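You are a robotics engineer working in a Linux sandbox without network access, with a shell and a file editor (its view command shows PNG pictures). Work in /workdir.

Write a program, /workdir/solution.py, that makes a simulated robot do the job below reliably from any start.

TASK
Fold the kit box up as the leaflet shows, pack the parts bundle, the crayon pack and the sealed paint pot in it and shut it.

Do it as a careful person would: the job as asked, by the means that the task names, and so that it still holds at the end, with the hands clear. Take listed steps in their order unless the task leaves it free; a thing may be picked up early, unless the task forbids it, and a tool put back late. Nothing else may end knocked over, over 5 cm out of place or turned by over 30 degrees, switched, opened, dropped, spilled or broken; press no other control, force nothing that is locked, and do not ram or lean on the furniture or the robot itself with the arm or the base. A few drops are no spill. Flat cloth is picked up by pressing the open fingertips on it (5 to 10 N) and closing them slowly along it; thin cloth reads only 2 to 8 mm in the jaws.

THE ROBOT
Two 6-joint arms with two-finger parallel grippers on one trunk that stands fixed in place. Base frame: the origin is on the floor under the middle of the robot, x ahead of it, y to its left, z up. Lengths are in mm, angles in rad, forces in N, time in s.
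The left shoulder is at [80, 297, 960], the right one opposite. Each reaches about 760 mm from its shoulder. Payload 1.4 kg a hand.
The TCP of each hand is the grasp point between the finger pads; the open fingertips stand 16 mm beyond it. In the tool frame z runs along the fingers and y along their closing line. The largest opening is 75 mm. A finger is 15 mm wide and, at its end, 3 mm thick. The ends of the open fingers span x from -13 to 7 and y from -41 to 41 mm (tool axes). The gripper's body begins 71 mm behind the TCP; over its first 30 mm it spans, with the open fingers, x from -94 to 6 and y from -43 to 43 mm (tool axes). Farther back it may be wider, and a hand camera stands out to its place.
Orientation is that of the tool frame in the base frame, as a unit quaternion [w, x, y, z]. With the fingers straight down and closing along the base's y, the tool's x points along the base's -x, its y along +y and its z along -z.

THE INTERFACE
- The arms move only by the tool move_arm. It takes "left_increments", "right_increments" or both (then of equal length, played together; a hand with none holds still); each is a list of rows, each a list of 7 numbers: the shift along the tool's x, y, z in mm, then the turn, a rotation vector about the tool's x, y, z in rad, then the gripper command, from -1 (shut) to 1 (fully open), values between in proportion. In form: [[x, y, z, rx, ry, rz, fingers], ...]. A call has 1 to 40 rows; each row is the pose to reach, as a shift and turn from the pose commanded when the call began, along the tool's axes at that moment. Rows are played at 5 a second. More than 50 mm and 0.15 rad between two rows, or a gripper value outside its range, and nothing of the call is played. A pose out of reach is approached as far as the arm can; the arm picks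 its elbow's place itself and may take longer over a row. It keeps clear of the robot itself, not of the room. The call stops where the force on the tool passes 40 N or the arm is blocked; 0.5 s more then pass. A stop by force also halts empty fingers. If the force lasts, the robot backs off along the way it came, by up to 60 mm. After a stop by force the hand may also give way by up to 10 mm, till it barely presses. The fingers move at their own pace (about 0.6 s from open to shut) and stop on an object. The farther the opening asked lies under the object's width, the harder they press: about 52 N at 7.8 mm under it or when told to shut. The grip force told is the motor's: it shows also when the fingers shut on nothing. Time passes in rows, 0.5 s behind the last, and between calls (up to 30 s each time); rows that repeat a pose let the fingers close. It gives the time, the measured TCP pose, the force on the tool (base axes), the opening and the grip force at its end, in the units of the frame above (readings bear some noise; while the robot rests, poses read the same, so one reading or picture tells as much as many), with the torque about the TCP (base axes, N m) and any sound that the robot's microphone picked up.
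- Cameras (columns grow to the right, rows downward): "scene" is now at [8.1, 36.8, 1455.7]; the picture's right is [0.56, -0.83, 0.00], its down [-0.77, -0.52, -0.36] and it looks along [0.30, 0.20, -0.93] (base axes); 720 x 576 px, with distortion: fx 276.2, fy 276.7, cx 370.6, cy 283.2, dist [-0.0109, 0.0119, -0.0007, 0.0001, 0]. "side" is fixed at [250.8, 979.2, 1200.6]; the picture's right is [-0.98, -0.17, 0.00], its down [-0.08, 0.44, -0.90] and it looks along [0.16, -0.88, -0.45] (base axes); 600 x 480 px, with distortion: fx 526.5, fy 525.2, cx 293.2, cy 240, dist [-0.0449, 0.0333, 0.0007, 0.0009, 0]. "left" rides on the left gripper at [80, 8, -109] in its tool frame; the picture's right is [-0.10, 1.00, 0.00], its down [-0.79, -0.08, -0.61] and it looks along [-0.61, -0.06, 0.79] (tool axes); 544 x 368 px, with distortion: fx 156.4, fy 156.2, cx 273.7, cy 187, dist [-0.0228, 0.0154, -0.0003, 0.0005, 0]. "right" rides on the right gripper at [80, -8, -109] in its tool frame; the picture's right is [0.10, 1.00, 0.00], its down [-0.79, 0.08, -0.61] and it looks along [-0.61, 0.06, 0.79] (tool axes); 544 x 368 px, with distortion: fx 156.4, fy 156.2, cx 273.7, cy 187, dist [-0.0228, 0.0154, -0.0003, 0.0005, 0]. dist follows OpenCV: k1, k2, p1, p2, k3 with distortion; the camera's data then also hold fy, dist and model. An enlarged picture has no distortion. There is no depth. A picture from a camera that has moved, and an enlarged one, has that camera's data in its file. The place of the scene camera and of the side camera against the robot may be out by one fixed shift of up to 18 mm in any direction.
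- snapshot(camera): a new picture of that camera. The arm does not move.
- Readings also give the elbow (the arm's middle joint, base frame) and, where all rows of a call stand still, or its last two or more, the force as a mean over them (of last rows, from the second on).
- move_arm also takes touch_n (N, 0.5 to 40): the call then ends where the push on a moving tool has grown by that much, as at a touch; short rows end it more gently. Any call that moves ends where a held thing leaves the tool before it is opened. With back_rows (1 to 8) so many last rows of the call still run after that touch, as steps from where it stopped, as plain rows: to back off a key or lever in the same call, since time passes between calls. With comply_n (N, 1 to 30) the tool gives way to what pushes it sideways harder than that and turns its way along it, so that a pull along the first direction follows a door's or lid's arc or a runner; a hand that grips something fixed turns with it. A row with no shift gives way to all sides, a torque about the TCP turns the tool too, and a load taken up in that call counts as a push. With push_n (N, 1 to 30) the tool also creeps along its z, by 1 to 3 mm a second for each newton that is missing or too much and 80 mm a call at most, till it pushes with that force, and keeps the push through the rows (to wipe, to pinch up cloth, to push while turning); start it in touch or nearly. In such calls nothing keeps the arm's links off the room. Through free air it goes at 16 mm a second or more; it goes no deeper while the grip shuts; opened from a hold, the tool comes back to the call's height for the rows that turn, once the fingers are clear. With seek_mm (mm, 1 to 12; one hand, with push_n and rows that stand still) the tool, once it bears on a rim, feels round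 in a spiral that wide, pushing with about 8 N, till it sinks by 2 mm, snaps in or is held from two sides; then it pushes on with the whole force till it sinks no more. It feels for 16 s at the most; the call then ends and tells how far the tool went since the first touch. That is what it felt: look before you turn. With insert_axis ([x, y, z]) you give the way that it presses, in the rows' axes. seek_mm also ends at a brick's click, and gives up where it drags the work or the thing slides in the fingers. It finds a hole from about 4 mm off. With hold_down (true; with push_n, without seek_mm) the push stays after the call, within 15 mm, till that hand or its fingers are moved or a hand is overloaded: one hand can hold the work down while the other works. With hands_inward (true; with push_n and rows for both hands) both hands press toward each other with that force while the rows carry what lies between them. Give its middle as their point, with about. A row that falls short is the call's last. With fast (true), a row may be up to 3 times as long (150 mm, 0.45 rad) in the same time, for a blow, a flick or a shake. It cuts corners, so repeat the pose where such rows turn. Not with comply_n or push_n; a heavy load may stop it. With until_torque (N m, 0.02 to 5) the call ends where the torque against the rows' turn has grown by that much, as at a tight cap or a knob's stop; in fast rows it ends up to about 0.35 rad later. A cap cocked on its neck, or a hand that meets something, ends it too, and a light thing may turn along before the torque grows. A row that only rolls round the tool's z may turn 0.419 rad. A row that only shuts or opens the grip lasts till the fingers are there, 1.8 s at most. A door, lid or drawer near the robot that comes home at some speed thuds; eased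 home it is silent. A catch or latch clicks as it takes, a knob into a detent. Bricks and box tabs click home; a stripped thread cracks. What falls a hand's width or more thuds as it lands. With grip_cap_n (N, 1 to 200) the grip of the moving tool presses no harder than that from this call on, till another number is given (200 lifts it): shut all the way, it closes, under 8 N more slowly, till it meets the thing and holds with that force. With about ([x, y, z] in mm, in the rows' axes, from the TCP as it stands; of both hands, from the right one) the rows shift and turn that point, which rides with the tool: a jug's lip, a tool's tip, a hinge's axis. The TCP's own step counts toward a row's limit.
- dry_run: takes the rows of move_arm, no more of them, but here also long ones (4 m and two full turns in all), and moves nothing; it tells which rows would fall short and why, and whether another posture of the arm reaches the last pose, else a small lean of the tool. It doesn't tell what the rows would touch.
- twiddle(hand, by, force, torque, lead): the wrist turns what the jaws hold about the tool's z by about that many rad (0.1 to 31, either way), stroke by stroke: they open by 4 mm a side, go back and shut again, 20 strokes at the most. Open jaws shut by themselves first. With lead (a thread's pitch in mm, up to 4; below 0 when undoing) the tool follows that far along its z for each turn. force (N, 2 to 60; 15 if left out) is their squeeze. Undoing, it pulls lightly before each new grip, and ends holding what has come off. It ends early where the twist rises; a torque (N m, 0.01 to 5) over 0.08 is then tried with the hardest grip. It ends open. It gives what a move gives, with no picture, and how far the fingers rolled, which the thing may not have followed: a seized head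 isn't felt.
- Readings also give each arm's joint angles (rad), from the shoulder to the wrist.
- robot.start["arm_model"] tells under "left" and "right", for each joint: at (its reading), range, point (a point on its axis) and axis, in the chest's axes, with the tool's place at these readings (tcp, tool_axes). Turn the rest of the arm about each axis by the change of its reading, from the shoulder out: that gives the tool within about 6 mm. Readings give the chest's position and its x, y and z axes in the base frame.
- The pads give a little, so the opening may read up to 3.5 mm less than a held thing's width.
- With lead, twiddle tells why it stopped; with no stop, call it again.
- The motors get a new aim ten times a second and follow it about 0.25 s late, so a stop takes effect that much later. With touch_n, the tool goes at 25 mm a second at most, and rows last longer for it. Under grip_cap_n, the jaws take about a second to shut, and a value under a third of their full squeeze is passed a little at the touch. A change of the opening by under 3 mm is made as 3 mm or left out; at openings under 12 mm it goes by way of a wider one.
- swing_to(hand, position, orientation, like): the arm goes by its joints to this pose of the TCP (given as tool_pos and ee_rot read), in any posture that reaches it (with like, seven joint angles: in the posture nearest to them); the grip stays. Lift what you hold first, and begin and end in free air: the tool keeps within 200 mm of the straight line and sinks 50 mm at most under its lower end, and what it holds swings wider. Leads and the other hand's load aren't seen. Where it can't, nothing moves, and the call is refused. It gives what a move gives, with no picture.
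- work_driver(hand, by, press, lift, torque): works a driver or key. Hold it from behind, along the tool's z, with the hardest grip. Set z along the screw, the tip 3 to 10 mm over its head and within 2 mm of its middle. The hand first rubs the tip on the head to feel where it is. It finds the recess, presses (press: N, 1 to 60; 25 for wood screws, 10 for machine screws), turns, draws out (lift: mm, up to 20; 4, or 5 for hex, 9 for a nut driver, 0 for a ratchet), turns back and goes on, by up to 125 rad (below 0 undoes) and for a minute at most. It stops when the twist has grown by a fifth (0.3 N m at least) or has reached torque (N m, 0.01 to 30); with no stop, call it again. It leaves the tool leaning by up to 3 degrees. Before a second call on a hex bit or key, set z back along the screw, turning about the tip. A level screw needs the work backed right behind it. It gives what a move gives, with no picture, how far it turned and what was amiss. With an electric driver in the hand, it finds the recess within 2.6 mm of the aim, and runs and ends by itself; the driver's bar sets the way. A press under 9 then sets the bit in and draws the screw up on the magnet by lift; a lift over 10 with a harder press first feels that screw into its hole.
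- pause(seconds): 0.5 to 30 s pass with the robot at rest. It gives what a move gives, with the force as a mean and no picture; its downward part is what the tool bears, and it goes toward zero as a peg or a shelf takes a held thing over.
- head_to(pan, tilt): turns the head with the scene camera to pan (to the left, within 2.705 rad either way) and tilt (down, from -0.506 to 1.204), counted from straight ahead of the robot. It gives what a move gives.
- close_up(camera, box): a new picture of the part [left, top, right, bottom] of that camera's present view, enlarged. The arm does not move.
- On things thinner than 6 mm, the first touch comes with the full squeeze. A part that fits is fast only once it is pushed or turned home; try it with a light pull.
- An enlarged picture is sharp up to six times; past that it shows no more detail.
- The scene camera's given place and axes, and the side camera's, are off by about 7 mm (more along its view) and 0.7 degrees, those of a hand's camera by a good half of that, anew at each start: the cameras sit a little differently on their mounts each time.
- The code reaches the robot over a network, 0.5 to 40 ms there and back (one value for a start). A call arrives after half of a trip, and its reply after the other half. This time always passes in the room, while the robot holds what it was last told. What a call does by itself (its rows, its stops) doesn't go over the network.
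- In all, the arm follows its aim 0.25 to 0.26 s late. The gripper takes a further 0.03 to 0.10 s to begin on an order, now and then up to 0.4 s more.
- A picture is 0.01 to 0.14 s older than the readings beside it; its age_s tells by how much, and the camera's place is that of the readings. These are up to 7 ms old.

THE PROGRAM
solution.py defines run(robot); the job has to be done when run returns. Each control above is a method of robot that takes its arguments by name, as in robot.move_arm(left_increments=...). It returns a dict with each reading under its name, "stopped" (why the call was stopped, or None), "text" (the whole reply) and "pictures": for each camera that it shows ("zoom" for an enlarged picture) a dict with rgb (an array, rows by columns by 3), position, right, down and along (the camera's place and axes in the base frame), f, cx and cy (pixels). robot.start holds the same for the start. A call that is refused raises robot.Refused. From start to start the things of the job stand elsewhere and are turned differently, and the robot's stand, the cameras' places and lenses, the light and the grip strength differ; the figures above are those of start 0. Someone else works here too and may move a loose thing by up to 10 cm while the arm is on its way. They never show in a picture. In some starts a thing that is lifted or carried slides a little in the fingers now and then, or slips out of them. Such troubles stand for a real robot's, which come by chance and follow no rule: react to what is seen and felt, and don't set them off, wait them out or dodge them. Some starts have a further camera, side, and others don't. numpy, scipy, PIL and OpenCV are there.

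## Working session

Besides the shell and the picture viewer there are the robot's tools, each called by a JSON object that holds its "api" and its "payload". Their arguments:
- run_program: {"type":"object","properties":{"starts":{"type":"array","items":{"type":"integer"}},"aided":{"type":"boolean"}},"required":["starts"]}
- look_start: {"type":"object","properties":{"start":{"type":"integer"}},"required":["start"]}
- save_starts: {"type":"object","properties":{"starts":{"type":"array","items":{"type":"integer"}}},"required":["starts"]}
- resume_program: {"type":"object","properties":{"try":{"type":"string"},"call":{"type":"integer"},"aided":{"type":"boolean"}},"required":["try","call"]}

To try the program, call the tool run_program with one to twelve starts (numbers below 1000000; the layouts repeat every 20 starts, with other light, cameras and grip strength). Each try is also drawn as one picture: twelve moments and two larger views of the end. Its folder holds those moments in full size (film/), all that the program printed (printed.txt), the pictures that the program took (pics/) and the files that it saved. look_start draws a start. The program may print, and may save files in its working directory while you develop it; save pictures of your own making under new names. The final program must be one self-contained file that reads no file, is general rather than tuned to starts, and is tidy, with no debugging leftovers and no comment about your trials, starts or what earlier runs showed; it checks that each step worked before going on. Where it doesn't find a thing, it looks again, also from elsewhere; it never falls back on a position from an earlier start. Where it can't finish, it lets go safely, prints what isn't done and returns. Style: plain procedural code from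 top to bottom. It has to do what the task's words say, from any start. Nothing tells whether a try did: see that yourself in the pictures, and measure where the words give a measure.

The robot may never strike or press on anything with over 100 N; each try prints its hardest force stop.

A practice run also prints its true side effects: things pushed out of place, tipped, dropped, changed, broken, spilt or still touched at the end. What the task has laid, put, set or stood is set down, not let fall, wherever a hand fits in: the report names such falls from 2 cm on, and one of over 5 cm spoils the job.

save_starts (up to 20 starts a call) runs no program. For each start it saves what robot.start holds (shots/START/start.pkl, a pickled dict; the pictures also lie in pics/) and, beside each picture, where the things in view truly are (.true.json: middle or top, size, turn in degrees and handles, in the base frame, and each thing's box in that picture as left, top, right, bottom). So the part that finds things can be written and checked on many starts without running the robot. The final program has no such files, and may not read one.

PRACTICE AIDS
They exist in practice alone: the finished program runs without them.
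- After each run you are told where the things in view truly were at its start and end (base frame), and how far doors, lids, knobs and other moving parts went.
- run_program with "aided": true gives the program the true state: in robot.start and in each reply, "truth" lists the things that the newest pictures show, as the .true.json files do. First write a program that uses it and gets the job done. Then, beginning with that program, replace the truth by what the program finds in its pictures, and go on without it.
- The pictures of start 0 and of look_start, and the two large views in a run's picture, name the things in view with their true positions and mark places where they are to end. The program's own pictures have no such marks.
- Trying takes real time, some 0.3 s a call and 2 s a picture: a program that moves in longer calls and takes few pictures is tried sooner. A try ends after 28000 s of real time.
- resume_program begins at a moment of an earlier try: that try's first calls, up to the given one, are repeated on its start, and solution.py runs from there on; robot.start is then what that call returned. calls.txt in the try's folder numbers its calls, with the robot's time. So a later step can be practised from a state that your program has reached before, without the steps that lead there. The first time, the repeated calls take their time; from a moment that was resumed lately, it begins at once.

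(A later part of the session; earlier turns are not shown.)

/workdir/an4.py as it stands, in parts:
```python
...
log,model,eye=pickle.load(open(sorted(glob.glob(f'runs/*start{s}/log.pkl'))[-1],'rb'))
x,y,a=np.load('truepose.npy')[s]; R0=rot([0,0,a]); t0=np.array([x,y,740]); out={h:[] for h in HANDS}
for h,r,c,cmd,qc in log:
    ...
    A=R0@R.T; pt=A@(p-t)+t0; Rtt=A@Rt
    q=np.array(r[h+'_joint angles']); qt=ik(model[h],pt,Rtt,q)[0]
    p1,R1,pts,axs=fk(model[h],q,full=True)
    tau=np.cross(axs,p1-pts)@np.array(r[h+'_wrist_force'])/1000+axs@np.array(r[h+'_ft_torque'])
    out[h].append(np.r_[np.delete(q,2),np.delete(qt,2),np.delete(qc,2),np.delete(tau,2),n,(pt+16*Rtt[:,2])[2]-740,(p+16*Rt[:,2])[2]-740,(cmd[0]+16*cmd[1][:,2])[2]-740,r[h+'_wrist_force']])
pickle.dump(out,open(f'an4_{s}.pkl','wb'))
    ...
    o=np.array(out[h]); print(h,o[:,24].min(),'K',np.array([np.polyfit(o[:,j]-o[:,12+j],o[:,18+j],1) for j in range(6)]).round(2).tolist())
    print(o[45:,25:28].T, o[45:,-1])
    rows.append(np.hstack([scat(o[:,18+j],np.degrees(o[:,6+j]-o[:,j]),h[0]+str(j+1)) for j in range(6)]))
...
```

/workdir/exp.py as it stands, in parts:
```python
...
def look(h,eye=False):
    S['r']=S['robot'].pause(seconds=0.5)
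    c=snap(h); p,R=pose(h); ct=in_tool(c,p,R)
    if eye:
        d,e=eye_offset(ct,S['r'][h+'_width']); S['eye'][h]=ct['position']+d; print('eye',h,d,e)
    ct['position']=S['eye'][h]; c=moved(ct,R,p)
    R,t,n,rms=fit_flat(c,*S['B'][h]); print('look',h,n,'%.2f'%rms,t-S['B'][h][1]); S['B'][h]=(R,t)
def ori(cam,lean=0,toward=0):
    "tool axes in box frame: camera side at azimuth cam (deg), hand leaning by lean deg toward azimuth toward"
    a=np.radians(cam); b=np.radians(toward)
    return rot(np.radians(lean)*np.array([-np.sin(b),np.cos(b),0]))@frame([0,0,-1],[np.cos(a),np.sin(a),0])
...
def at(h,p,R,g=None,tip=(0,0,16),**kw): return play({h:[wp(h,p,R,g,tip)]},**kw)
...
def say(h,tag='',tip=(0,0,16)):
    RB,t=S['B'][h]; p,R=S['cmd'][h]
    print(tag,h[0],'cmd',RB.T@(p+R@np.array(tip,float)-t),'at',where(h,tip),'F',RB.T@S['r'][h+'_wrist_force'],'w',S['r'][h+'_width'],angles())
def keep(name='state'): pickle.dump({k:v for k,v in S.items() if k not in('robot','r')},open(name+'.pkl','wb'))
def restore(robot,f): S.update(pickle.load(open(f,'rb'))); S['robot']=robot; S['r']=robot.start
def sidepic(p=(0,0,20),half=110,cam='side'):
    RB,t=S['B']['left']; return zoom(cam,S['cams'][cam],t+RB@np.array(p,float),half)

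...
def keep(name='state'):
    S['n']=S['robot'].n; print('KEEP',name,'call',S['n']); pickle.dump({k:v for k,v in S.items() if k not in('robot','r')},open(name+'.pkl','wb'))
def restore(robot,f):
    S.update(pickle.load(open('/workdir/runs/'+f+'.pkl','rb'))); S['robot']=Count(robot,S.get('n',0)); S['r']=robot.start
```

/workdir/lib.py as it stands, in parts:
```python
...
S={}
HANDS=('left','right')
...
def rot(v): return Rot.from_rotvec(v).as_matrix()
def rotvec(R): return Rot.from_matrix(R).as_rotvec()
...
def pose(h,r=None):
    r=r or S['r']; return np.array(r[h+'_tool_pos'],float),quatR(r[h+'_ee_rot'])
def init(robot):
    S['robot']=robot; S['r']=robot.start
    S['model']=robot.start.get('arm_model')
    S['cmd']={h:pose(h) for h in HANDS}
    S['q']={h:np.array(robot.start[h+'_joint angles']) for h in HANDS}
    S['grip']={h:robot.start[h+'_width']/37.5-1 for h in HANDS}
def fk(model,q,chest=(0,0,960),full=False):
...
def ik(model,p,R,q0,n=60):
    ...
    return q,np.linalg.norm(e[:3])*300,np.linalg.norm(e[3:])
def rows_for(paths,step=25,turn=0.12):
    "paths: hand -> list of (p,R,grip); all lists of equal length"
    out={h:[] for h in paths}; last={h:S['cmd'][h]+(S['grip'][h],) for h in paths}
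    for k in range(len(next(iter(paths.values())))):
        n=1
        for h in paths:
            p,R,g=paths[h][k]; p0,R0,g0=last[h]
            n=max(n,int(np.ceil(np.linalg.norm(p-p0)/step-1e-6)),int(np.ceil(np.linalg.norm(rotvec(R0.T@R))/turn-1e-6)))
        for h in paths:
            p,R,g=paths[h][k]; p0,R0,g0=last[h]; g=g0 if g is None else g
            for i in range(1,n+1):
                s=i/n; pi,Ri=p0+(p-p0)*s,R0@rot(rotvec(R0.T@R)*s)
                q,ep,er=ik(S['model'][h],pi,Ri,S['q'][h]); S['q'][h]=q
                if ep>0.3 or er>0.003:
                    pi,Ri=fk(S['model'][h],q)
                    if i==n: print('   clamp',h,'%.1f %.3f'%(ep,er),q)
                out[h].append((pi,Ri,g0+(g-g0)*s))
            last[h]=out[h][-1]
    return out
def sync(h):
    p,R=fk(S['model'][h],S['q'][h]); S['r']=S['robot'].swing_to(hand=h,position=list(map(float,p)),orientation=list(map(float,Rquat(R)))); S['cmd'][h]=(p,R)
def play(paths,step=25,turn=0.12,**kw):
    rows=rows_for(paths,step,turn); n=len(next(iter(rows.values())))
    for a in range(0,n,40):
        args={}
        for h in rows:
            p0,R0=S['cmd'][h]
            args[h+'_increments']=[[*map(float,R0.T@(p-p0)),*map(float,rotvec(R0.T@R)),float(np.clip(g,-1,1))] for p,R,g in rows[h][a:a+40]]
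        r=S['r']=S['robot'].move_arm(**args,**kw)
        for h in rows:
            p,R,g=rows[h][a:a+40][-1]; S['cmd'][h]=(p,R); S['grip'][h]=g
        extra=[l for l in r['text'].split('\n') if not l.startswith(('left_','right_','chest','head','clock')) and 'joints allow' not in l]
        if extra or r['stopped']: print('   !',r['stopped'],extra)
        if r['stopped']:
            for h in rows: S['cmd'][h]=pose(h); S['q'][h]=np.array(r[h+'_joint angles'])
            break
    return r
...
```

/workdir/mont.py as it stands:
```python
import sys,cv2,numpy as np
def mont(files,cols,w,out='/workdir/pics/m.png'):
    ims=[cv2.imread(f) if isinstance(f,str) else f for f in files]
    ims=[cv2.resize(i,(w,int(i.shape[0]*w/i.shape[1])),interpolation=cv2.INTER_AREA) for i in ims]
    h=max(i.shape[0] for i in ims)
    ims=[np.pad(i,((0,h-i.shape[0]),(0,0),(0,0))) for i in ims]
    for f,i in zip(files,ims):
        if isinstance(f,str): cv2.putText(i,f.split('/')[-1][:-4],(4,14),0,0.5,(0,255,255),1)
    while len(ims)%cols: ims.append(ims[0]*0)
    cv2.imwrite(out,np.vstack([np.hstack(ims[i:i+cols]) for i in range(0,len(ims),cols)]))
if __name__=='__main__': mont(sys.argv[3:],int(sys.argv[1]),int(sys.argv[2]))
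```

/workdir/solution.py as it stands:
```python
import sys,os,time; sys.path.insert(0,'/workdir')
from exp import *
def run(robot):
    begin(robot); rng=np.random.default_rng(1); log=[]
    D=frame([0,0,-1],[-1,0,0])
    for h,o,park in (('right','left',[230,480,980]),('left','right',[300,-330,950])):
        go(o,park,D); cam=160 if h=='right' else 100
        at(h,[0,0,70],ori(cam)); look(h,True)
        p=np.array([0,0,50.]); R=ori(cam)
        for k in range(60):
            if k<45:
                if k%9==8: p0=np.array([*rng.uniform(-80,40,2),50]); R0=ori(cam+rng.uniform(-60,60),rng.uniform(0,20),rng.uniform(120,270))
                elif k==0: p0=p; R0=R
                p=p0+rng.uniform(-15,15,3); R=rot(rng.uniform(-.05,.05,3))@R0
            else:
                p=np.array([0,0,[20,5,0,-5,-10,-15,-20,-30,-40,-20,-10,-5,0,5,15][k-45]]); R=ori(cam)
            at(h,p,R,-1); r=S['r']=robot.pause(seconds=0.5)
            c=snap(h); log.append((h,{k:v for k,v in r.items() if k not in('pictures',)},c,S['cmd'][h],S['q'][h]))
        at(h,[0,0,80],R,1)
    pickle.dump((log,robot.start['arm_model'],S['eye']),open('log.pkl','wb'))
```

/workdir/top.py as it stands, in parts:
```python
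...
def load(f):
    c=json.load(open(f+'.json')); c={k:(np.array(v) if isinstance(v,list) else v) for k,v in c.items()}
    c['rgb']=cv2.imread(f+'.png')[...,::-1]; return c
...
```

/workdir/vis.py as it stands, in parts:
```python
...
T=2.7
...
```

View /workdir/pics/m.png

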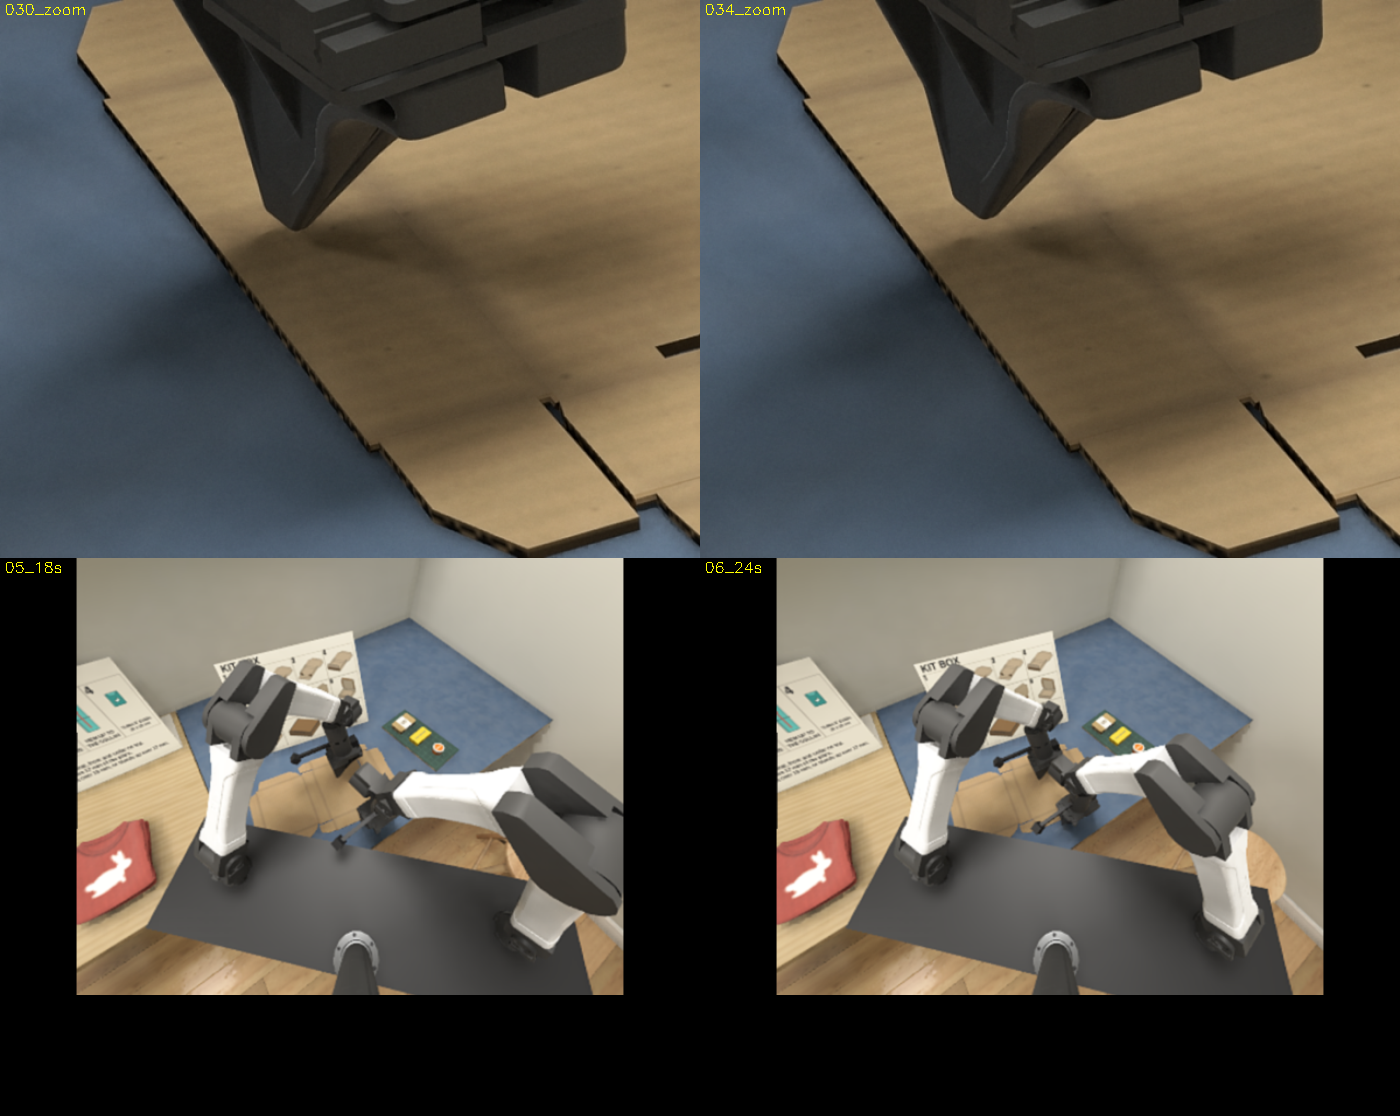

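```bash
cd /workdir; python3 - <<'E'
s=open('lib.py').read()
s=s.replace("def rows_for(","""SIGN={'left':-1,'right':1}
BASE={'left':np.array([60.,300,960]),'right':np.array([60.,-300,960])}
LO=np.array([-2.583,-1.536,0.035,-1.536,0.035,-2.059]); HI=np.array([3.019,2.059,3.054,1.536,3.107,2.059])
UPPER,FORE,BEND,WRIST,TCPX,TCPZ=264.0,252.25,0.2402,74.0,44.4,166.2
def afk(h,q,full=False):
    s=SIGN[h]; f=s*q[0]; r=np.array([np.cos(f),np.sin(f),0]); l=np.array([-r[1],r[0],0]); up=np.array([0,0,1.])
    d=lambda a: np.sin(a)*r+np.cos(a)*up
    a=q[1]+q[2]+q[3]; sh=BASE[h]+20*r; el=sh+UPPER*d(q[1]); j4=el+FORE*d(q[1]+q[2]-BEND); W=j4+WRIST*d(a)
    b=-s*(q[4]-np.pi/2); z=np.cos(b)*d(a)+np.sin(b)*l; x0=d(a+np.pi/2); y0=np.cross(z,x0)
    c=s*q[5]; x=np.cos(c)*x0+np.sin(c)*y0
    p=W+TCPX*x+TCPZ*z; R=np.column_stack([x,np.cross(z,x),z])
    if full: return p,R,np.array([BASE[h],sh,el,j4,W,W]),np.array([s*up,l,l,l,s*x0,s*z])
    return p,R
def aik(h,p,R):
    "joint angles, and the margin (rad; below 0: out of reach)"
    s=SIGN[h]; x,z=R[:,0],R[:,2]; W=p-TCPX*x-TCPZ*z-BASE[h]
    f=np.arctan2(W[1],W[0]); r=np.array([np.cos(f),np.sin(f),0]); l=np.array([-r[1],r[0],0])
    a=np.arctan2(z@r,z[2])%(2*np.pi); b=np.arcsin(np.clip(z@l,-1,1))
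    x0=np.cos(a)*r-np.array([0,0,np.sin(a)]); c=np.arctan2(x@np.cross(z,x0),x@x0)
    u=W@r-20-WRIST*np.sin(a); v=W[2]-WRIST*np.cos(a); D=np.hypot(u,v)
    e=np.arccos(np.clip((D*D-UPPER**2-FORE**2)/(2*UPPER*FORE),-1,1))
    q2=np.arctan2(u,v)-np.arctan2(FORE*np.sin(e),UPPER+FORE*np.cos(e))
    q=np.array([s*f,q2,e+BEND,a-q2-e-BEND,np.pi/2-s*b,s*c])
    return q,min((q-LO).min(),(HI-q).min(),(UPPER+FORE-6-D)/100)
def joints(h,r=None): return np.delete((r or S['r'])[h+'_joint angles'],2)
def rows_for(""")
s=s.replace("""                q,ep,er=ik(S['model'][h],pi,Ri,S['q'][h]); S['q'][h]=q
                if ep>0.3 or er>0.003:
                    pi,Ri=fk(S['model'][h],q)
                    if i==n: print('   clamp',h,'%.1f %.3f'%(ep,er),q)
""","""                q,m=aik(h,pi,Ri)
                if m<0.02:
                    q=np.clip(q,LO+.02,HI-.02); e=max(q[2],BEND+0.35); q[1]-=(e-q[2])/2; q[3]-=(e-q[2])/2; q[2]=e
                    pi,Ri=afk(h,q)
                    if i==n: print('   clamp',h,'%.2f'%m,q,np.linalg.norm(pi-p).round(1))
                S['q'][h]=q
""")
s=s.replace("S['q']={h:np.array(robot.start[h+'_joint angles']) for h in HANDS}","S['q']={h:joints(h) for h in HANDS}").replace("S['q'][h]=np.array(r[h+'_joint angles'])","S['q'][h]=joints(h)").replace("p,R=fk(S['model'][h],S['q'][h]);","p,R=afk(h,S['q'][h]);")
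open('lib.py','w').write(s)
s=open('solution.py').read()
s=s.replace("at(h,[0,0,70],ori(cam))","at(h,[-40,-40,70],ori(cam,15,200))").replace("p=np.array([0,0,50.]); R=ori(cam)","p=np.array([-40,-40,50.]); R=ori(cam,10,200)").replace("rng.uniform(-80,40,2)","rng.uniform(-80,0,2)").replace("p=np.array([0,0,[20","p=np.array([-50,-20,[20").replace("at(h,[0,0,80],R,1)","at(h,[-50,-20,80],R,1)")
open('solution.py','w').write(s)
s=open('an4.py').read()
s=s.replace("q=np.array(r[h+'_joint angles']); qt=ik(model[h],pt,Rtt,q)[0]","q=joints(h,r); qt=aik(h,pt,Rtt)[0]").replace("fk(model[h],q,full=True)","afk(h,q,True)").replace("np.delete(q,2),np.delete(qt,2),np.delete(qc,2),np.delete(tau,2)","q,qt,qc,tau")
open('an4.py','w').write(s)
E
python3 - <<'E'
from lib import *
np.set_printoptions(precision=3)
log,model=pickle.load(open('runs/005_start18/log.pkl','rb'))
E=[]
for h,r,c,cmd in log:
    q=joints(h,r); p,R=pose(h,r); p1,R1,pts,axs=afk(h,q,True); a2=np.delete(fk(model[h],r[h+'_joint angles'],full=True)[3],2,0)
    E.append([*(R.T@(p1-p)),*rotvec(R1@R.T),np.abs(aik(h,p1,R1)[0]-q).max(),np.abs(axs-a2).max()])
print(np.mean(E,0),np.std(E,0))
E
```

```text
[ 0.297 -0.048 -0.205 -0.    -0.     0.     0.     0.   ] [0.334 0.254 0.225 0.001 0.001 0.001 0.    0.   ]
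```

{"api": "run_program", "payload": {"starts": [19], "aided": true}}

```text
start 19: the program ran to its end; ended at 254 s after 372 calls; force stops 0; side effects: none; picture: runs/010_start19/film.png
truly, at the start (base frame, mm): kit box middle [366.0, 97.0, 741.0], turned 21.0 degrees; parts bundle middle [685.0, -191.0, 755.0], turned -141.0 degrees; kit box inside top [365.0, 99.0, 743.0], turned 21.0 degrees; crayon pack middle [634.0, -129.0, 755.0], turned -141.0 degrees; sealed paint pot middle [584.0, -67.0, 759.0], turned -141.0 degrees; kit box left side middle [261.0, 58.0, 741.0], turned to 0.0 degrees (shut 90.0, open 0.0); kit box back wall middle [331.0, 191.0, 741.0], turned to -0.0 degrees (shut 90.0, open 0.0); kit box left back ear middle [226.0, 151.0, 741.0], turned to 0.0 degrees (shut 90.0, open 0.0); kit box front wall middle [401.0, 3.0, 741.0], turned to -0.0 degrees (shut 90.0, open 0.0); kit box left front ear middle [297.0, -37.0, 741.0], turned to 0.0 degrees (shut 90.0, open 0.0); kit box wall top middle [409.0, -17.0, 741.0], turned to 0.0 degrees (shut 90.0, open 0.0); kit box right side middle [471.0, 137.0, 741.0], turned to 0.0 degrees (shut 90.0, open 0.0); kit box right back ear middle [436.0, 230.0, 741.0], turned to 0.0 degrees (shut 90.0, open 0.0); kit box inner wall middle [417.0, -37.0, 741.0], turned to 0.0 degrees (shut 90.0, open 0.0); kit box lid middle [297.0, 280.0, 741.0], turned to 0.0 degrees (shut 90.0, open 0.0); kit box left lid wing middle [200.0, 246.0, 741.0], turned to 0.0 degrees (shut 90.0, open 0.0)
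truly, at the end (base frame, mm): kit box middle [366.0, 97.0, 741.0], turned 21.0 degrees; parts bundle middle [685.0, -191.0, 755.0], turned -141.0 degrees; kit box inside top [365.0, 99.0, 743.0], turned 21.0 degrees; crayon pack middle [634.0, -129.0, 755.0], turned -141.0 degrees; sealed paint pot middle [584.0, -67.0, 759.0], turned -141.0 degrees; kit box back wall middle [331.0, 191.0, 742.0], turned to 0.0 degrees (shut 90.0, open 0.0); kit box left side middle [261.0, 57.0, 742.0], turned to 0.0 degrees (shut 90.0, open 0.0); kit box left back ear middle [226.0, 151.0, 742.0], turned to 0.0 degrees (shut 90.0, open 0.0); kit box front wall middle [401.0, 3.0, 742.0], turned to 0.0 degrees (shut 90.0, open 0.0); kit box right side middle [471.0, 137.0, 742.0], turned to 0.0 degrees (shut 90.0, open 0.0); kit box wall top middle [409.0, -17.0, 742.0], turned to -0.0 degrees (shut 90.0, open 0.0); kit box right back ear middle [436.0, 230.0, 742.0], turned to 0.0 degrees (shut 90.0, open 0.0); kit box left front ear middle [296.0, -37.0, 742.0], turned to 0.0 degrees (shut 90.0, open 0.0); kit box inner wall middle [417.0, -37.0, 742.0], turned to -0.0 degrees (shut 90.0, open 0.0); kit box lid middle [297.0, 280.0, 742.0], turned to -0.0 degrees (shut 90.0, open 0.0); kit box right front ear middle [507.0, 42.0, 742.0], turned to -0.0 degrees (shut 90.0, open 0.0)
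truly, parts that move: kit box left side turns from 90 (shut) to 0 (open) degrees: 0 at the start, 0 to 0 on the way, 0 at the end; kit box back wall turns from 90 (shut) to 0 (open) degrees: -0 at the start, -0 to -0 on the way, 0 at the end; kit box left back ear turns from 90 (shut) to 0 (open) degrees: 0 at the start, 0 to 0 on the way, 0 at the end; kit box front wall turns from 90 (shut) to 0 (open) degrees: -0 at the start, -0 to -0 on the way, 0 at the end; kit box left front ear turns from 90 (shut) to 0 (open) degrees: 0 at the start, 0 to 0 on the way, 0 at the end; kit box wall top turns from 90 (shut) to 0 (open) degrees: 0 at the start, 0 to 0 on the way, -0 at the end; kit box right side turns from 90 (shut) to 0 (open) degrees: 0 at the start, 0 to 0 on the way, 0 at the end; kit box right back ear turns from 90 (shut) to 0 (open) degrees: 0 at the start, 0 to 0 on the way, 0 at the end
eye right [3.7 4.1 1.2] 0.32532082928339273
look right 176 0.36 [-1.8 14.4 12.9]
eye left [ 52.1   3.5 -71.5] 0.31426152240223554
look left 29 0.16 [10.  29.2 13.7]
```

```bash
cd /workdir; python3 an4.py 19
```

```text
left 6.0 K [[33.0, -0.01], [10.66, -0.05], [95.69, -0.35], [-11.66, 0.01], [2.82, 0.02], [1.68, -0.01]]
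[[ -4.8  30.4  22.3  17.7 -28.9   3.9 -65.7  -0.7 -69.2 -71.3   8.3  -1.1   8.3 -25.7  -0.3]
 [ 36.3  31.8  24.5  21.4  16.8  12.    7.5   3.6   2.8   4.    5.4  10.8  14.8  19.5  28.4]
 [ 39.7  24.9  20.   15.   10.1   5.1   0.2  -9.7 -19.6   0.2  10.1  15.   20.   24.9  34.8]] [-1.1  2.3  1.3  2.3  2.   3.3  1.9  8.3 12.6  1.8 -3.1 -1.6 -2.5 -2.4 -2.4]
right 47.0 K [[34.4, 0.08], [20.98, -0.12], [53.8, -0.05], [6.73, 0.01], [2.51, -0.02], [7.75, 0.0]]
[[ 27.4  17.8  12.2   7.2   2.8  -0.   -0.    0.   -0.    0.    0.1   0.1  -0.    0.3   8.1]
 [ 35.4  25.7  20.   14.9  10.6   7.6   7.2   6.4   5.6   7.2   7.8   8.2   8.5   8.9  16.9]
 [ 31.   16.   11.1   6.1   1.1  -3.9  -8.9 -18.9 -28.8  -8.9   1.1   6.1  11.1  16.   26. ]] [ 0.5  2.1  1.3  1.2  1.7  3.7  5.3  8.8 14.   7.1  2.9  0.  -0.5 -0.6 -1.5]
```

View /workdir/pics/m.png

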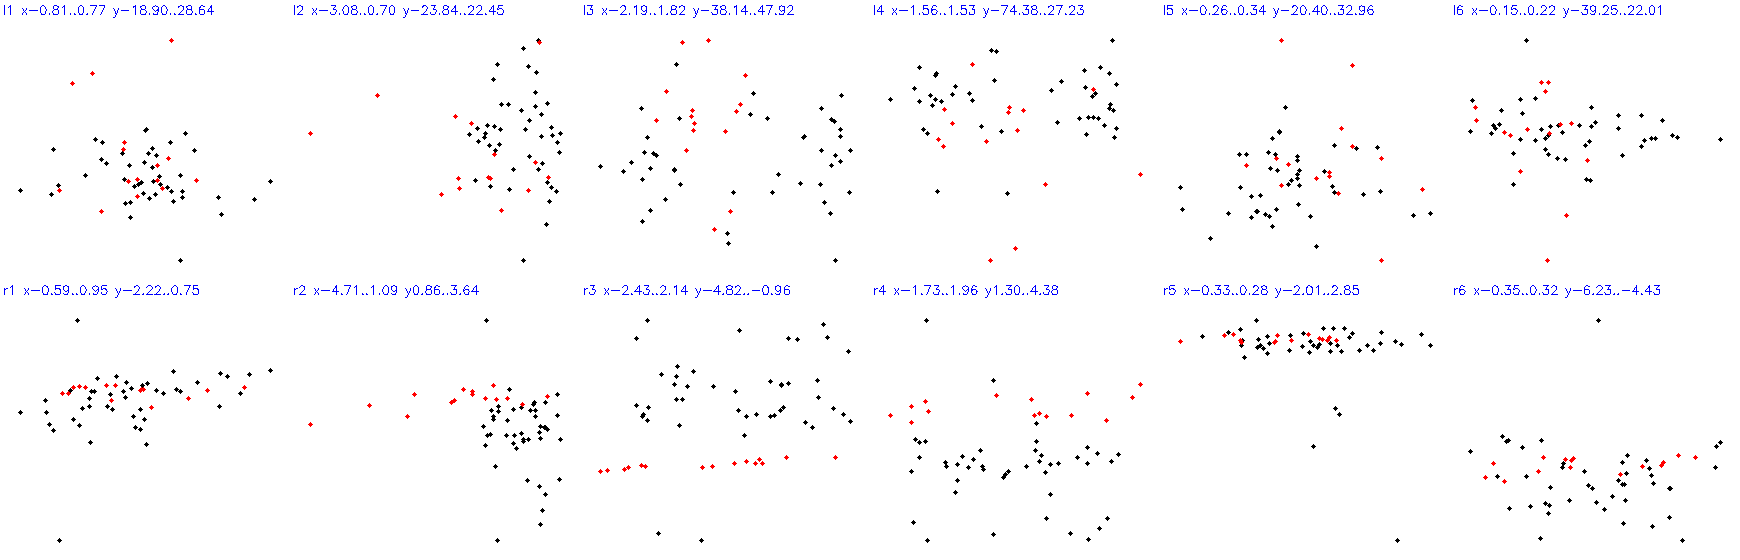

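```bash
cd /workdir; sed -i "s/^x,y,a=np.load/if s==19: eye['left']=np.array([84.1,10.7,-110.2])\nx,y,a=np.load/" an4.py; sed -i "s/r\[h+'_wrist_force'\]\])/r[h+'_wrist_force'],pt,rotvec(Rtt)])/; s/o\[45:,-1\]/o[45:,30]/" an4.py; python3 an4.py 19; cat > an5.py <<'E'
from vis import *
np.set_printoptions(precision=2)
out=pickle.load(open('an4_19.pkl','rb'))
def grav(h,q):
    p,R,pts,axs=afk(h,q,True)
    ms=[(1.4,(pts[1]+pts[2])/2,1),(1.0,(pts[2]+pts[3])/2,2),(0.45,(pts[3]+pts[4])/2,3),(0.4,pts[4]+10*R[:,2],4),(0.75,pts[4]+70*R[:,2]+10*R[:,0],5)]
    return np.array([sum(m*9.81e-3*np.cross(c-pts[j],[0,0,-1])@axs[j] for m,c,k in ms if k>=j) for j in range(6)])
for h in HANDS:
    o=np.array(out[h]); o=o[o[:,24]>80]; G=np.array([grav(h,q) for q in o[:,:6]]); print(h,len(o),G.min(0),G.max(0))
    for name,use in (('off',[0,0,0,0]),('grav',[1,0,0,0]),('grav+tau',[1,1,0,0]),('+play',[1,1,1,0]),('+sign',[1,1,1,1])):
        def res(x,show=False):
            r=[]
            for d,g in zip(o,G):
                q=d[:6]; tau=d[18:24]
                p1,R1=afk(h,q+np.radians(x[:6]+use[0]*x[15:21]*g+use[1]*x[21:27]*tau+use[2]*x[27:33]*np.tanh(g/0.1)+use[3]*x[33:39]*np.tanh(tau/0.1)))
                p1=p1+R1@x[6:9]+x[12:15]; R1=R1@rot(x[9:12])
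                r.append(np.r_[p1-d[31:34],np.degrees(rotvec(R1@rot(d[34:37]).T))*2])
            if show: print(name,'rms',np.std(r,0)*[1,1,1,.5,.5,.5])
            return np.r_[np.ravel(r),x[:6]/3,x[6:9]/3,x[9:12]/.007,x[12:15]/.5,x[15:]/2]
        x=least_squares(res,np.zeros(39),loss='soft_l1').x; res(x,True)
        print('    ',x[:6],x[6:9],*[x[15+6*i:21+6*i] for i in range(4) if use[i]])
E
python3 an5.py
```

```text
left 109.0 K [[33.0, -0.01], [10.66, -0.05], [95.69, -0.35], [-11.66, 0.01], [2.82, 0.02], [1.68, -0.01]]
[[ 33.6  29.5  22.1  19.3  14.6   9.6   5.    1.5   1.5   1.5   2.1   7.8  11.6  16.5  25.3]
 [ 36.3  31.8  24.5  21.4  16.8  12.    7.5   3.6   2.8   4.    5.4  10.8  14.8  19.5  28.4]
 [ 39.7  24.9  20.   15.   10.1   5.1   0.2  -9.7 -19.6   0.2  10.1  15.   20.   24.9  34.8]] [-1.1  2.3  1.3  2.3  2.   3.3  1.9  8.3 12.6  1.8 -3.1 -1.6 -2.5 -2.4 -2.4]
right 47.0 K [[34.4, 0.08], [20.98, -0.12], [53.8, -0.05], [6.73, 0.01], [2.51, -0.02], [7.75, 0.0]]
[[ 27.4  17.8  12.2   7.2   2.8  -0.   -0.    0.   -0.    0.    0.1   0.1  -0.    0.3   8.1]
 [ 35.4  25.7  20.   14.9  10.6   7.6   7.2   6.4   5.6   7.2   7.8   8.2   8.5   8.9  16.9]
 [ 31.   16.   11.1   6.1   1.1  -3.9  -8.9 -18.9 -28.8  -8.9   1.1   6.1  11.1  16.   26. ]] [ 0.5  2.1  1.3  1.2  1.7  3.7  5.3  8.8 14.   7.1  2.9  0.  -0.5 -0.6 -1.5]
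left 60 [ 0.    6.98  3.93 -0.31 -0.09 -0.01] [0.   9.93 4.88 0.2  0.07 0.01]
off rms [0.89 0.93 0.79 0.15 0.18 0.16]
     [ 0.34  1.14 -1.12  1.5   2.6  -0.42] [-1.34 -0.51  0.91]
grav rms [0.74 0.98 0.62 0.17 0.15 0.16]
     [ 0.22  3.49 -2.36  1.15  2.61 -0.53] [-0.8  -0.38 -1.54] [ 0.   -0.19  0.2   0.19  0.37 -0.04]
grav+tau rms [0.64 0.83 0.46 0.17 0.16 0.15]
     [ 0.23  3.13 -2.31  1.36  2.61 -0.53] [-0.95 -0.46 -0.67] [ 0.   -0.16  0.16  0.42  0.24 -0.03] [ 0.3   0.11 -0.09  0.08  0.25 -0.02]
+play rms [0.64 0.83 0.46 0.17 0.16 0.15]
     [ 0.23  2.25 -1.64  1.36  2.61 -0.54] [-0.93 -0.48 -0.65] [-0.   -0.16  0.16  0.42 -0.01 -0.01] [ 0.3   0.11 -0.09  0.08  0.24 -0.01] [ 0.    0.87 -0.68 -0.    0.04 -0.09]
+sign rms [0.59 0.81 0.45 0.17 0.16 0.14]
     [ 0.22  2.2  -1.58  1.4   2.62 -0.54] [-0.83 -0.55 -0.61] [-0.   -0.15  0.13  0.74 -0.04 -0.01] [ 0.1   0.14 -0.11  0.03 -0.28  0.23] [ 0.    0.86 -0.65 -0.07  0.03 -0.06] [ 0.09 -0.03  0.05  0.04  0.11 -0.05]
right 58 [ 0.    9.54  4.69 -0.01 -0.09 -0.03] [ 0.   12.04  5.21  0.59  0.19  0.01]
off rms [0.92 0.81 1.44 0.44 0.27 0.15]
     [-0.11  0.26  0.72  1.22  2.24 -5.49] [-1.17 -0.06  2.18]
grav rms [0.92 0.87 1.45 0.47 0.27 0.14]
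     [-0.37  1.73 -0.98  1.8   2.3  -5.74] [-1.    0.27  2.7 ] [ 0.   -0.06  0.04  0.78 -1.26  0.67]
grav+tau rms [0.8  0.87 1.33 0.47 0.26 0.13]
     [-0.34  1.37 -1.56  1.92  2.31 -5.69] [-1.35  0.25  2.63] [ 0.   -0.02  0.11  0.94 -1.19  0.66] [ 0.23  0.1  -0.11  0.12 -0.31 -0.14]
+play rms [0.8  0.85 1.33 0.47 0.25 0.11]
     [-0.32  1.03 -1.18  1.99  2.33 -5.61] [-1.42  0.24  2.39] [ 0.   -0.02  0.1   0.83 -0.44  0.09] [ 0.24  0.1  -0.11  0.12 -0.35 -0.12] [-0.    0.45 -0.5   0.07 -0.16  0.86]
+sign rms [0.79 0.85 1.32 0.47 0.26 0.11]
     [-0.31  1.02 -1.23  2.01  2.33 -5.59] [-1.47  0.23  2.38] [ 0.   -0.01  0.1   0.84 -0.4   0.09] [ 0.21  0.1  -0.13  0.16  0.36 -0.1 ] [ 0.    0.44 -0.52  0.08 -0.18  0.87] [ 0.02  0.02  0.01 -0.03 -0.15 -0.  ]
```

```bash
cd /workdir
cat > solution.py <<'E'
import sys,os,time; sys.path.insert(0,'/workdir')
from exp import *
def run(robot):
    restore(robot,'007_start18/state'); S['q']={h:aik(h,*S['cmd'][h])[0] for h in HANDS}
    at('left',[20,10,15],ori(90,15,30)); at('left',[50,30,15],ori(90,20,0)); at('left',[50,30,-25],ori(90,20,0),step=8)
    R=ori(100,0,180)
    for p in ([-142,0,-20],[-130,0,-18],[-118,0,-16],[-112,0,-10],[-112,0,-2],[-112,0,6],[-112,0,14],[-108,0,22],[-102,0,26],[-94,0,28],[-84,0,28],[-110,0,28],[-140,0,40]):
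        at('right',p,R,step=4); say('right')
        if p[2] in(-10,14): sidepic((-110,0,10),50)
E
```

```text
(no output)
```

{"api": "resume_program", "payload": {"try": "007_start18", "call": 19, "aided": true}}

```text
start 18: the program ran to its end; ended at 42 s after 18 calls; force stops 0; side effects: kit box is still touched; picture: runs/011_start18/film.png
truly, at the start (base frame, mm): kit box middle [376.0, 122.0, 741.0], turned 35.0 degrees; parts bundle middle [658.0, -39.0, 755.0], turned -37.0 degrees; kit box inside top [375.0, 123.0, 743.0], turned 35.0 degrees; crayon pack middle [610.0, -103.0, 755.0], turned -37.0 degrees; sealed paint pot middle [563.0, -168.0, 759.0], turned -37.0 degrees; kit box left side middle [284.0, 57.0, 741.0], turned to 0.0 degrees (shut 90.0, open 0.0); kit box left front ear middle [342.0, -25.0, 741.0], turned to 0.0 degrees (shut 90.0, open 0.0); kit box back wall middle [319.0, 204.0, 741.0], turned to -0.0 degrees (shut 90.0, open 0.0); kit box left back ear middle [227.0, 139.0, 741.0], turned to 0.0 degrees (shut 90.0, open 0.0); kit box front wall middle [434.0, 40.0, 741.0], turned to -0.0 degrees (shut 90.0, open 0.0); kit box wall top middle [446.0, 22.0, 741.0], turned to 0.0 degrees (shut 90.0, open 0.0); kit box right side middle [468.0, 187.0, 741.0], turned to 0.0 degrees (shut 90.0, open 0.0); kit box inner wall middle [459.0, 4.0, 741.0], turned to 0.0 degrees (shut 90.0, open 0.0); kit box lid middle [264.0, 282.0, 741.0], turned to 0.0 degrees (shut 90.0, open 0.0); kit box right back ear middle [411.0, 268.0, 741.0], turned to 0.0 degrees (shut 90.0, open 0.0); kit box left lid wing middle [178.0, 225.0, 741.0], turned to 0.0 degrees (shut 90.0, open 0.0)
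truly, at the end (base frame, mm): kit box middle [376.0, 122.0, 741.0], turned 35.0 degrees; parts bundle middle [658.0, -39.0, 755.0], turned -37.0 degrees; kit box inside top [375.0, 123.0, 743.0], turned 35.0 degrees; crayon pack middle [610.0, -103.0, 755.0], turned -37.0 degrees; sealed paint pot middle [563.0, -168.0, 759.0], turned -37.0 degrees; kit box left side middle [284.0, 57.0, 742.0], turned to 1.1 degrees (shut 90.0, open 0.0); kit box right side middle [469.0, 187.0, 741.0], turned to 0.0 degrees (shut 90.0, open 0.0); kit box back wall middle [319.0, 204.0, 741.0], turned to 0.0 degrees (shut 90.0, open 0.0); kit box right back ear middle [411.0, 268.0, 741.0], turned to 0.0 degrees (shut 90.0, open 0.0); kit box left front ear middle [342.0, -25.0, 742.0], turned to 0.0 degrees (shut 90.0, open 0.0); kit box left back ear middle [227.0, 139.0, 742.0], turned to 0.1 degrees (shut 90.0, open 0.0); kit box front wall middle [434.0, 40.0, 742.0], turned to -0.0 degrees (shut 90.0, open 0.0); kit box right front ear middle [526.0, 104.0, 742.0], turned to -0.0 degrees (shut 90.0, open 0.0); kit box wall top middle [446.0, 22.0, 742.0], turned to -0.0 degrees (shut 90.0, open 0.0); kit box lid middle [264.0, 282.0, 742.0], turned to -0.0 degrees (shut 90.0, open 0.0); kit box right lid wing middle [347.0, 343.0, 742.0], turned to 0.0 degrees (shut 90.0, open 0.0)
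truly, parts that move: kit box left side turns from 90 (shut) to 0 (open) degrees: 0 at the start, 0 to 1.2 on the way, 1.1 at the end; kit box left front ear turns from 90 (shut) to 0 (open) degrees: 0 at the start, 0 to 0 on the way, 0 at the end; kit box back wall turns from 90 (shut) to 0 (open) degrees: -0 at the start, -0 to -0 on the way, 0 at the end; kit box left back ear turns from 90 (shut) to 0 (open) degrees: 0 at the start, 0 to 0.1 on the way, 0.1 at the end; kit box front wall turns from 90 (shut) to 0 (open) degrees: -0 at the start, -0 to -0 on the way, -0 at the end; kit box wall top turns from 90 (shut) to 0 (open) degrees: 0 at the start, 0 to 0 on the way, -0 at the end; kit box right side turns from 90 (shut) to 0 (open) degrees: 0 at the start, 0 to 0 on the way, 0 at the end; kit box inner wall turns from 90 (shut) to 0 (open) degrees: 0 at the start, 0 to 0 on the way, -0 at the end
 r cmd [-142.   -0.  -20.] at [-141.     1.5   -8.4] F [-6.6 -2.7  6.1] w 0.0  box [376.0, 122.0, 741.0] 35.0 0
 r cmd [-130.   -0.  -18.] at [-140.3    0.4   -9.2] F [-8.8 -2.5  6.2] w 0.0  box [376.0, 122.0, 741.0] 35.0 0
 r cmd [-118.   -0.  -16.] at [-140.1   -0.4   -9.6] F [-10.1  -3.4   6.8] w 0.0  box [376.0, 122.0, 741.0] 35.0 0
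 r cmd [-112.    0.  -10.] at [-132.5   -0.1   -7.8] F [-8.9 -1.5  3.1] w 0.0  box [376.0, 122.0, 741.0] 35.0 0
 r cmd [-112.   -0.   -2.] at [-131.8   -0.1   -6.6] F [-5.8  0.  -0.9] w 0.0 LS=1 box [376.0, 122.0, 741.0] 35.0 0
 r cmd [-112.   -0.    6.] at [-126.2    0.3   -2.5] F [-0.6  0.3 -1.4] w 0.0 LS=1 box [376.0, 122.0, 741.0] 35.0 0
 r cmd [-112.   -0.   14.] at [-120.7    0.6    6.4] F [-0.5  0.1 -1.8] w 0.0 LS=1 box [376.0, 122.0, 741.0] 35.0 0
 r cmd [-108.   -0.   22.] at [-114.4    2.2   13.1] F [-1.8 -0.5 -2.5] w 0.0 LS=1 box [376.0, 122.0, 741.0] 35.0 0
 r cmd [-102.   -0.   26.] at [-107.2    2.3   20. ] F [-3.9 -0.3 -0.2] w 0.0 LS=1 box [376.0, 122.0, 741.0] 35.0 0
 r cmd [-94.  -0.  28.] at [-95.6   3.8  30.1] F [-7.2 -2.3  0.5] w 0.0 LS=1 box [376.0, 122.0, 741.0] 35.0 0
 r cmd [-84.  -0.  28.] at [-84.3   5.2  31.4] F [-8.  -3.6  1. ] w 0.0 LS=1 box [376.0, 122.0, 741.0] 35.0 0
 r cmd [-110.   -0.   28.] at [-113.5   -0.5   22.8] F [ 5.2  1.6 -1.9] w 0.0 LS=1 box [376.0, 122.0, 741.0] 35.0 0
 r cmd [-140.   -0.   40.] at [-142.9   -0.9   35. ] F [ 4.5  0.5 -1.9] w 0.0 LS=1 box [376.0, 122.0, 741.0] 35.0 0
```

```bash
cd /workdir/runs/011_start18; python3 ../../mont.py 2 600 pics/*zoom.png
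```

```text
(no output)
```

View /workdir/pics/m.png

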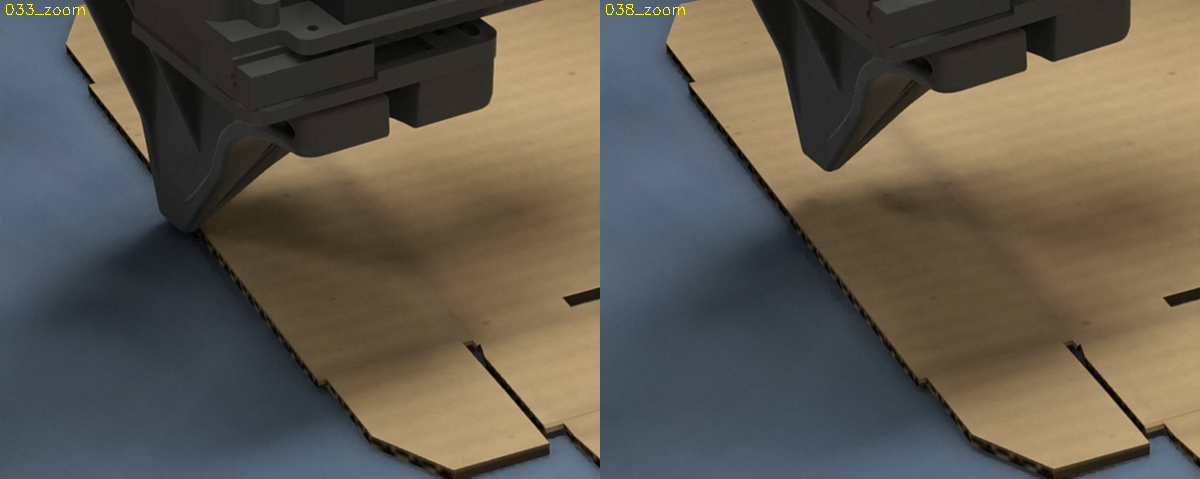

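```bash
cd /workdir; cat > solution.py <<'E'
import sys,os,time; sys.path.insert(0,'/workdir')
from exp import *
def run(robot):
    restore(robot,'007_start18/state'); S['q']={h:aik(h,*S['cmd'][h])[0] for h in HANDS}
    at('left',[20,10,15],ori(90,15,30)); at('left',[60,30,15],ori(90,25,0)); at('left',[60,30,-35],ori(90,25,0),step=8)
    R=ori(90,20,180); tip=(0,-37.5*np.sign(R[0,1]),16)
    at('right',[-140,0,15],R,1,tip); look('right'); keep()
    for p in ([-136,0,-3],[-136,0,-10],[-120,0,-8],[-104,0,-6],[-104,0,-2],[-104,0,2],[-104,0,6],[-104,0,10],[-104,0,16],[-102,0,22],[-98,0,26],[-92,0,28],[-110,0,28],[-140,0,30]):
        at('right',p,R,1,tip,step=2); say('right','',tip)
        if p[2] in(-6,10): sidepic((-110,0,10),50)
E
```

```text
(no output)
```

{"api": "resume_program", "payload": {"try": "007_start18", "call": 19, "aided": true}}

```text
start 18: the program ran to its end; ended at 51 s after 22 calls; force stops 0; side effects: kit box is still touched; picture: runs/012_start18/film.png
truly, at the start (base frame, mm): kit box middle [376.0, 122.0, 741.0], turned 35.0 degrees; parts bundle middle [658.0, -39.0, 755.0], turned -37.0 degrees; kit box inside top [375.0, 123.0, 743.0], turned 35.0 degrees; crayon pack middle [610.0, -103.0, 755.0], turned -37.0 degrees; sealed paint pot middle [563.0, -168.0, 759.0], turned -37.0 degrees; kit box left side middle [284.0, 57.0, 741.0], turned to 0.0 degrees (shut 90.0, open 0.0); kit box left front ear middle [342.0, -25.0, 741.0], turned to 0.0 degrees (shut 90.0, open 0.0); kit box back wall middle [319.0, 204.0, 741.0], turned to -0.0 degrees (shut 90.0, open 0.0); kit box left back ear middle [227.0, 139.0, 741.0], turned to 0.0 degrees (shut 90.0, open 0.0); kit box front wall middle [434.0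, 40.0, 741.0], turned to -0.0 degrees (shut 90.0, open 0.0); kit box wall top middle [446.0, 22.0, 741.0], turned to 0.0 degrees (shut 90.0, open 0.0); kit box right side middle [468.0, 187.0, 741.0], turned to 0.0 degrees (shut 90.0, open 0.0); kit box inner wall middle [459.0, 4.0, 741.0], turned to 0.0 degrees (shut 90.0, open 0.0); kit box lid middle [264.0, 282.0, 741.0], turned to 0.0 degrees (shut 90.0, open 0.0); kit box right back ear middle [411.0, 268.0, 741.0], turned to 0.0 degrees (shut 90.0, open 0.0); kit box left lid wing middle [178.0, 225.0, 741.0], turned to 0.0 degrees (shut 90.0, open 0.0)
truly, at the end (base frame, mm): kit box middle [376.0, 122.0, 741.0], turned 35.0 degrees; parts bundle middle [658.0, -39.0, 755.0], turned -37.0 degrees; kit box inside top [375.0, 123.0, 743.0], turned 35.0 degrees; crayon pack middle [610.0, -103.0, 755.0], turned -37.0 degrees; sealed paint pot middle [563.0, -168.0, 759.0], turned -37.0 degrees; kit box left side middle [284.0, 57.0, 742.0], turned to 1.2 degrees (shut 90.0, open 0.0); kit box right side middle [468.0, 187.0, 741.0], turned to 0.0 degrees (shut 90.0, open 0.0); kit box right back ear middle [411.0, 268.0, 741.0], turned to 0.0 degrees (shut 90.0, open 0.0); kit box back wall middle [319.0, 204.0, 741.0], turned to 0.1 degrees (shut 90.0, open 0.0); kit box left front ear middle [342.0, -25.0, 742.0], turned to -0.0 degrees (shut 90.0, open 0.0); kit box left back ear middle [227.0, 139.0, 742.0], turned to 0.0 degrees (shut 90.0, open 0.0); kit box right front ear middle [526.0, 104.0, 742.0], turned to -0.0 degrees (shut 90.0, open 0.0); kit box front wall middle [434.0, 40.0, 742.0], turned to 0.0 degrees (shut 90.0, open 0.0); kit box wall top middle [446.0, 22.0, 742.0], turned to -0.0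 degrees (shut 90.0, open 0.0); kit box right lid wing middle [347.0, 343.0, 741.0], turned to 0.0 degrees (shut 90.0, open 0.0); kit box lid middle [264.0, 282.0, 742.0], turned to -0.0 degrees (shut 90.0, open 0.0)
truly, parts that move: kit box left side turns from 90 (shut) to 0 (open) degrees: 0 at the start, 0 to 1.3 on the way, 1.2 at the end; kit box left front ear turns from 90 (shut) to 0 (open) degrees: 0 at the start, 0 to 0 on the way, -0 at the end; kit box back wall turns from 90 (shut) to 0 (open) degrees: -0 at the start, -0 to 0.1 on the way, 0.1 at the end; kit box left back ear turns from 90 (shut) to 0 (open) degrees: 0 at the start, 0 to 0 on the way, 0 at the end; kit box front wall turns from 90 (shut) to 0 (open) degrees: -0 at the start, -0 to -0 on the way, 0 at the end; kit box wall top turns from 90 (shut) to 0 (open) degrees: 0 at the start, 0 to 0 on the way, -0 at the end; kit box right side turns from 90 (shut) to 0 (open) degrees: 0 at the start, 0 to 0 on the way, 0 at the end; kit box inner wall turns from 90 (shut) to 0 (open) degrees: 0 at the start, 0 to 0 on the way, -0 at the end
look right 113 0.35 [ 1.8  1.9 -0.9]
KEEP state call 6
 r cmd [-136.   -0.   -3.] at [-141.    -0.    -1.5] F [-2.6 -1.5  1.2] w 74.9  box [376.0, 122.0, 741.0] 35.0 0
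 r cmd [-136.   -0.  -10.] at [-140.6    0.2   -2.6] F [-3.6 -1.4  6.7] w 74.9  box [376.0, 122.0, 741.0] 35.0 0
 r cmd [-120.   -0.   -8.] at [-139.8   -0.7   -3.5] F [-8.2 -2.3  7.6] w 74.9  box [376.0, 122.0, 741.0] 35.0 0
 r cmd [-104.   -0.   -6.] at [-135.4   -1.1   -4.2] F [-8.1 -3.4  3. ] w 74.9  box [376.0, 122.0, 741.0] 35.0 0
 r cmd [-104.   -0.   -2.] at [-129.7   -0.7   -3.7] F [-4.5 -0.4  2.6] w 74.9  box [376.0, 122.0, 741.0] 35.0 0
 r cmd [-104.   -0.    2.] at [-129.6   -0.7   -3.4] F [-3.8 -1.   0.4] w 74.9  box [376.0, 122.0, 741.0] 35.0 0
 r cmd [-104.   -0.    6.] at [-129.5   -0.8   -3.2] F [-5.3 -0.7 -0.6] w 74.9  box [376.0, 122.0, 741.0] 35.0 0
 r cmd [-104.   -0.   10.] at [-129.6   -1.2   -2.8] F [-2.7  0.6 -2.2] w 74.9  box [376.0, 122.0, 741.0] 35.0 0
 r cmd [-104.   -0.   16.] at [-129.3   -1.5   -1.2] F [-2.3  1.  -2.8] w 74.9 LS=1 box [376.0, 122.0, 741.0] 35.0 0
 r cmd [-102.   -0.   22.] at [-115.4   -1.5   11. ] F [ 0.  -0.  -2.1] w 74.9 LS=1 box [376.0, 122.0, 741.0] 35.0 0
 r cmd [-98.  -0.  26.] at [-105.     1.9   18.3] F [-1.  -1.  -3.3] w 74.9 LS=1 box [376.0, 122.0, 741.0] 35.0 0
 r cmd [-92.  -0.  28.] at [-95.7   3.1  24.9] F [-1.7 -0.6 -0.6] w 74.9 LS=1 box [376.0, 122.0, 741.0] 35.0 0
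 r cmd [-110.   -0.   28.] at [-113.1   -0.9   22.4] F [ 3.5  1.2 -1.7] w 74.9 LS=1 box [376.0, 122.0, 741.0] 35.0 0
 r cmd [-140.   -0.   30.] at [-143.4   -1.4   25.7] F [ 4.   1.2 -1.5] w 74.9 LS=1 box [376.0, 122.0, 741.0] 35.0 0
```

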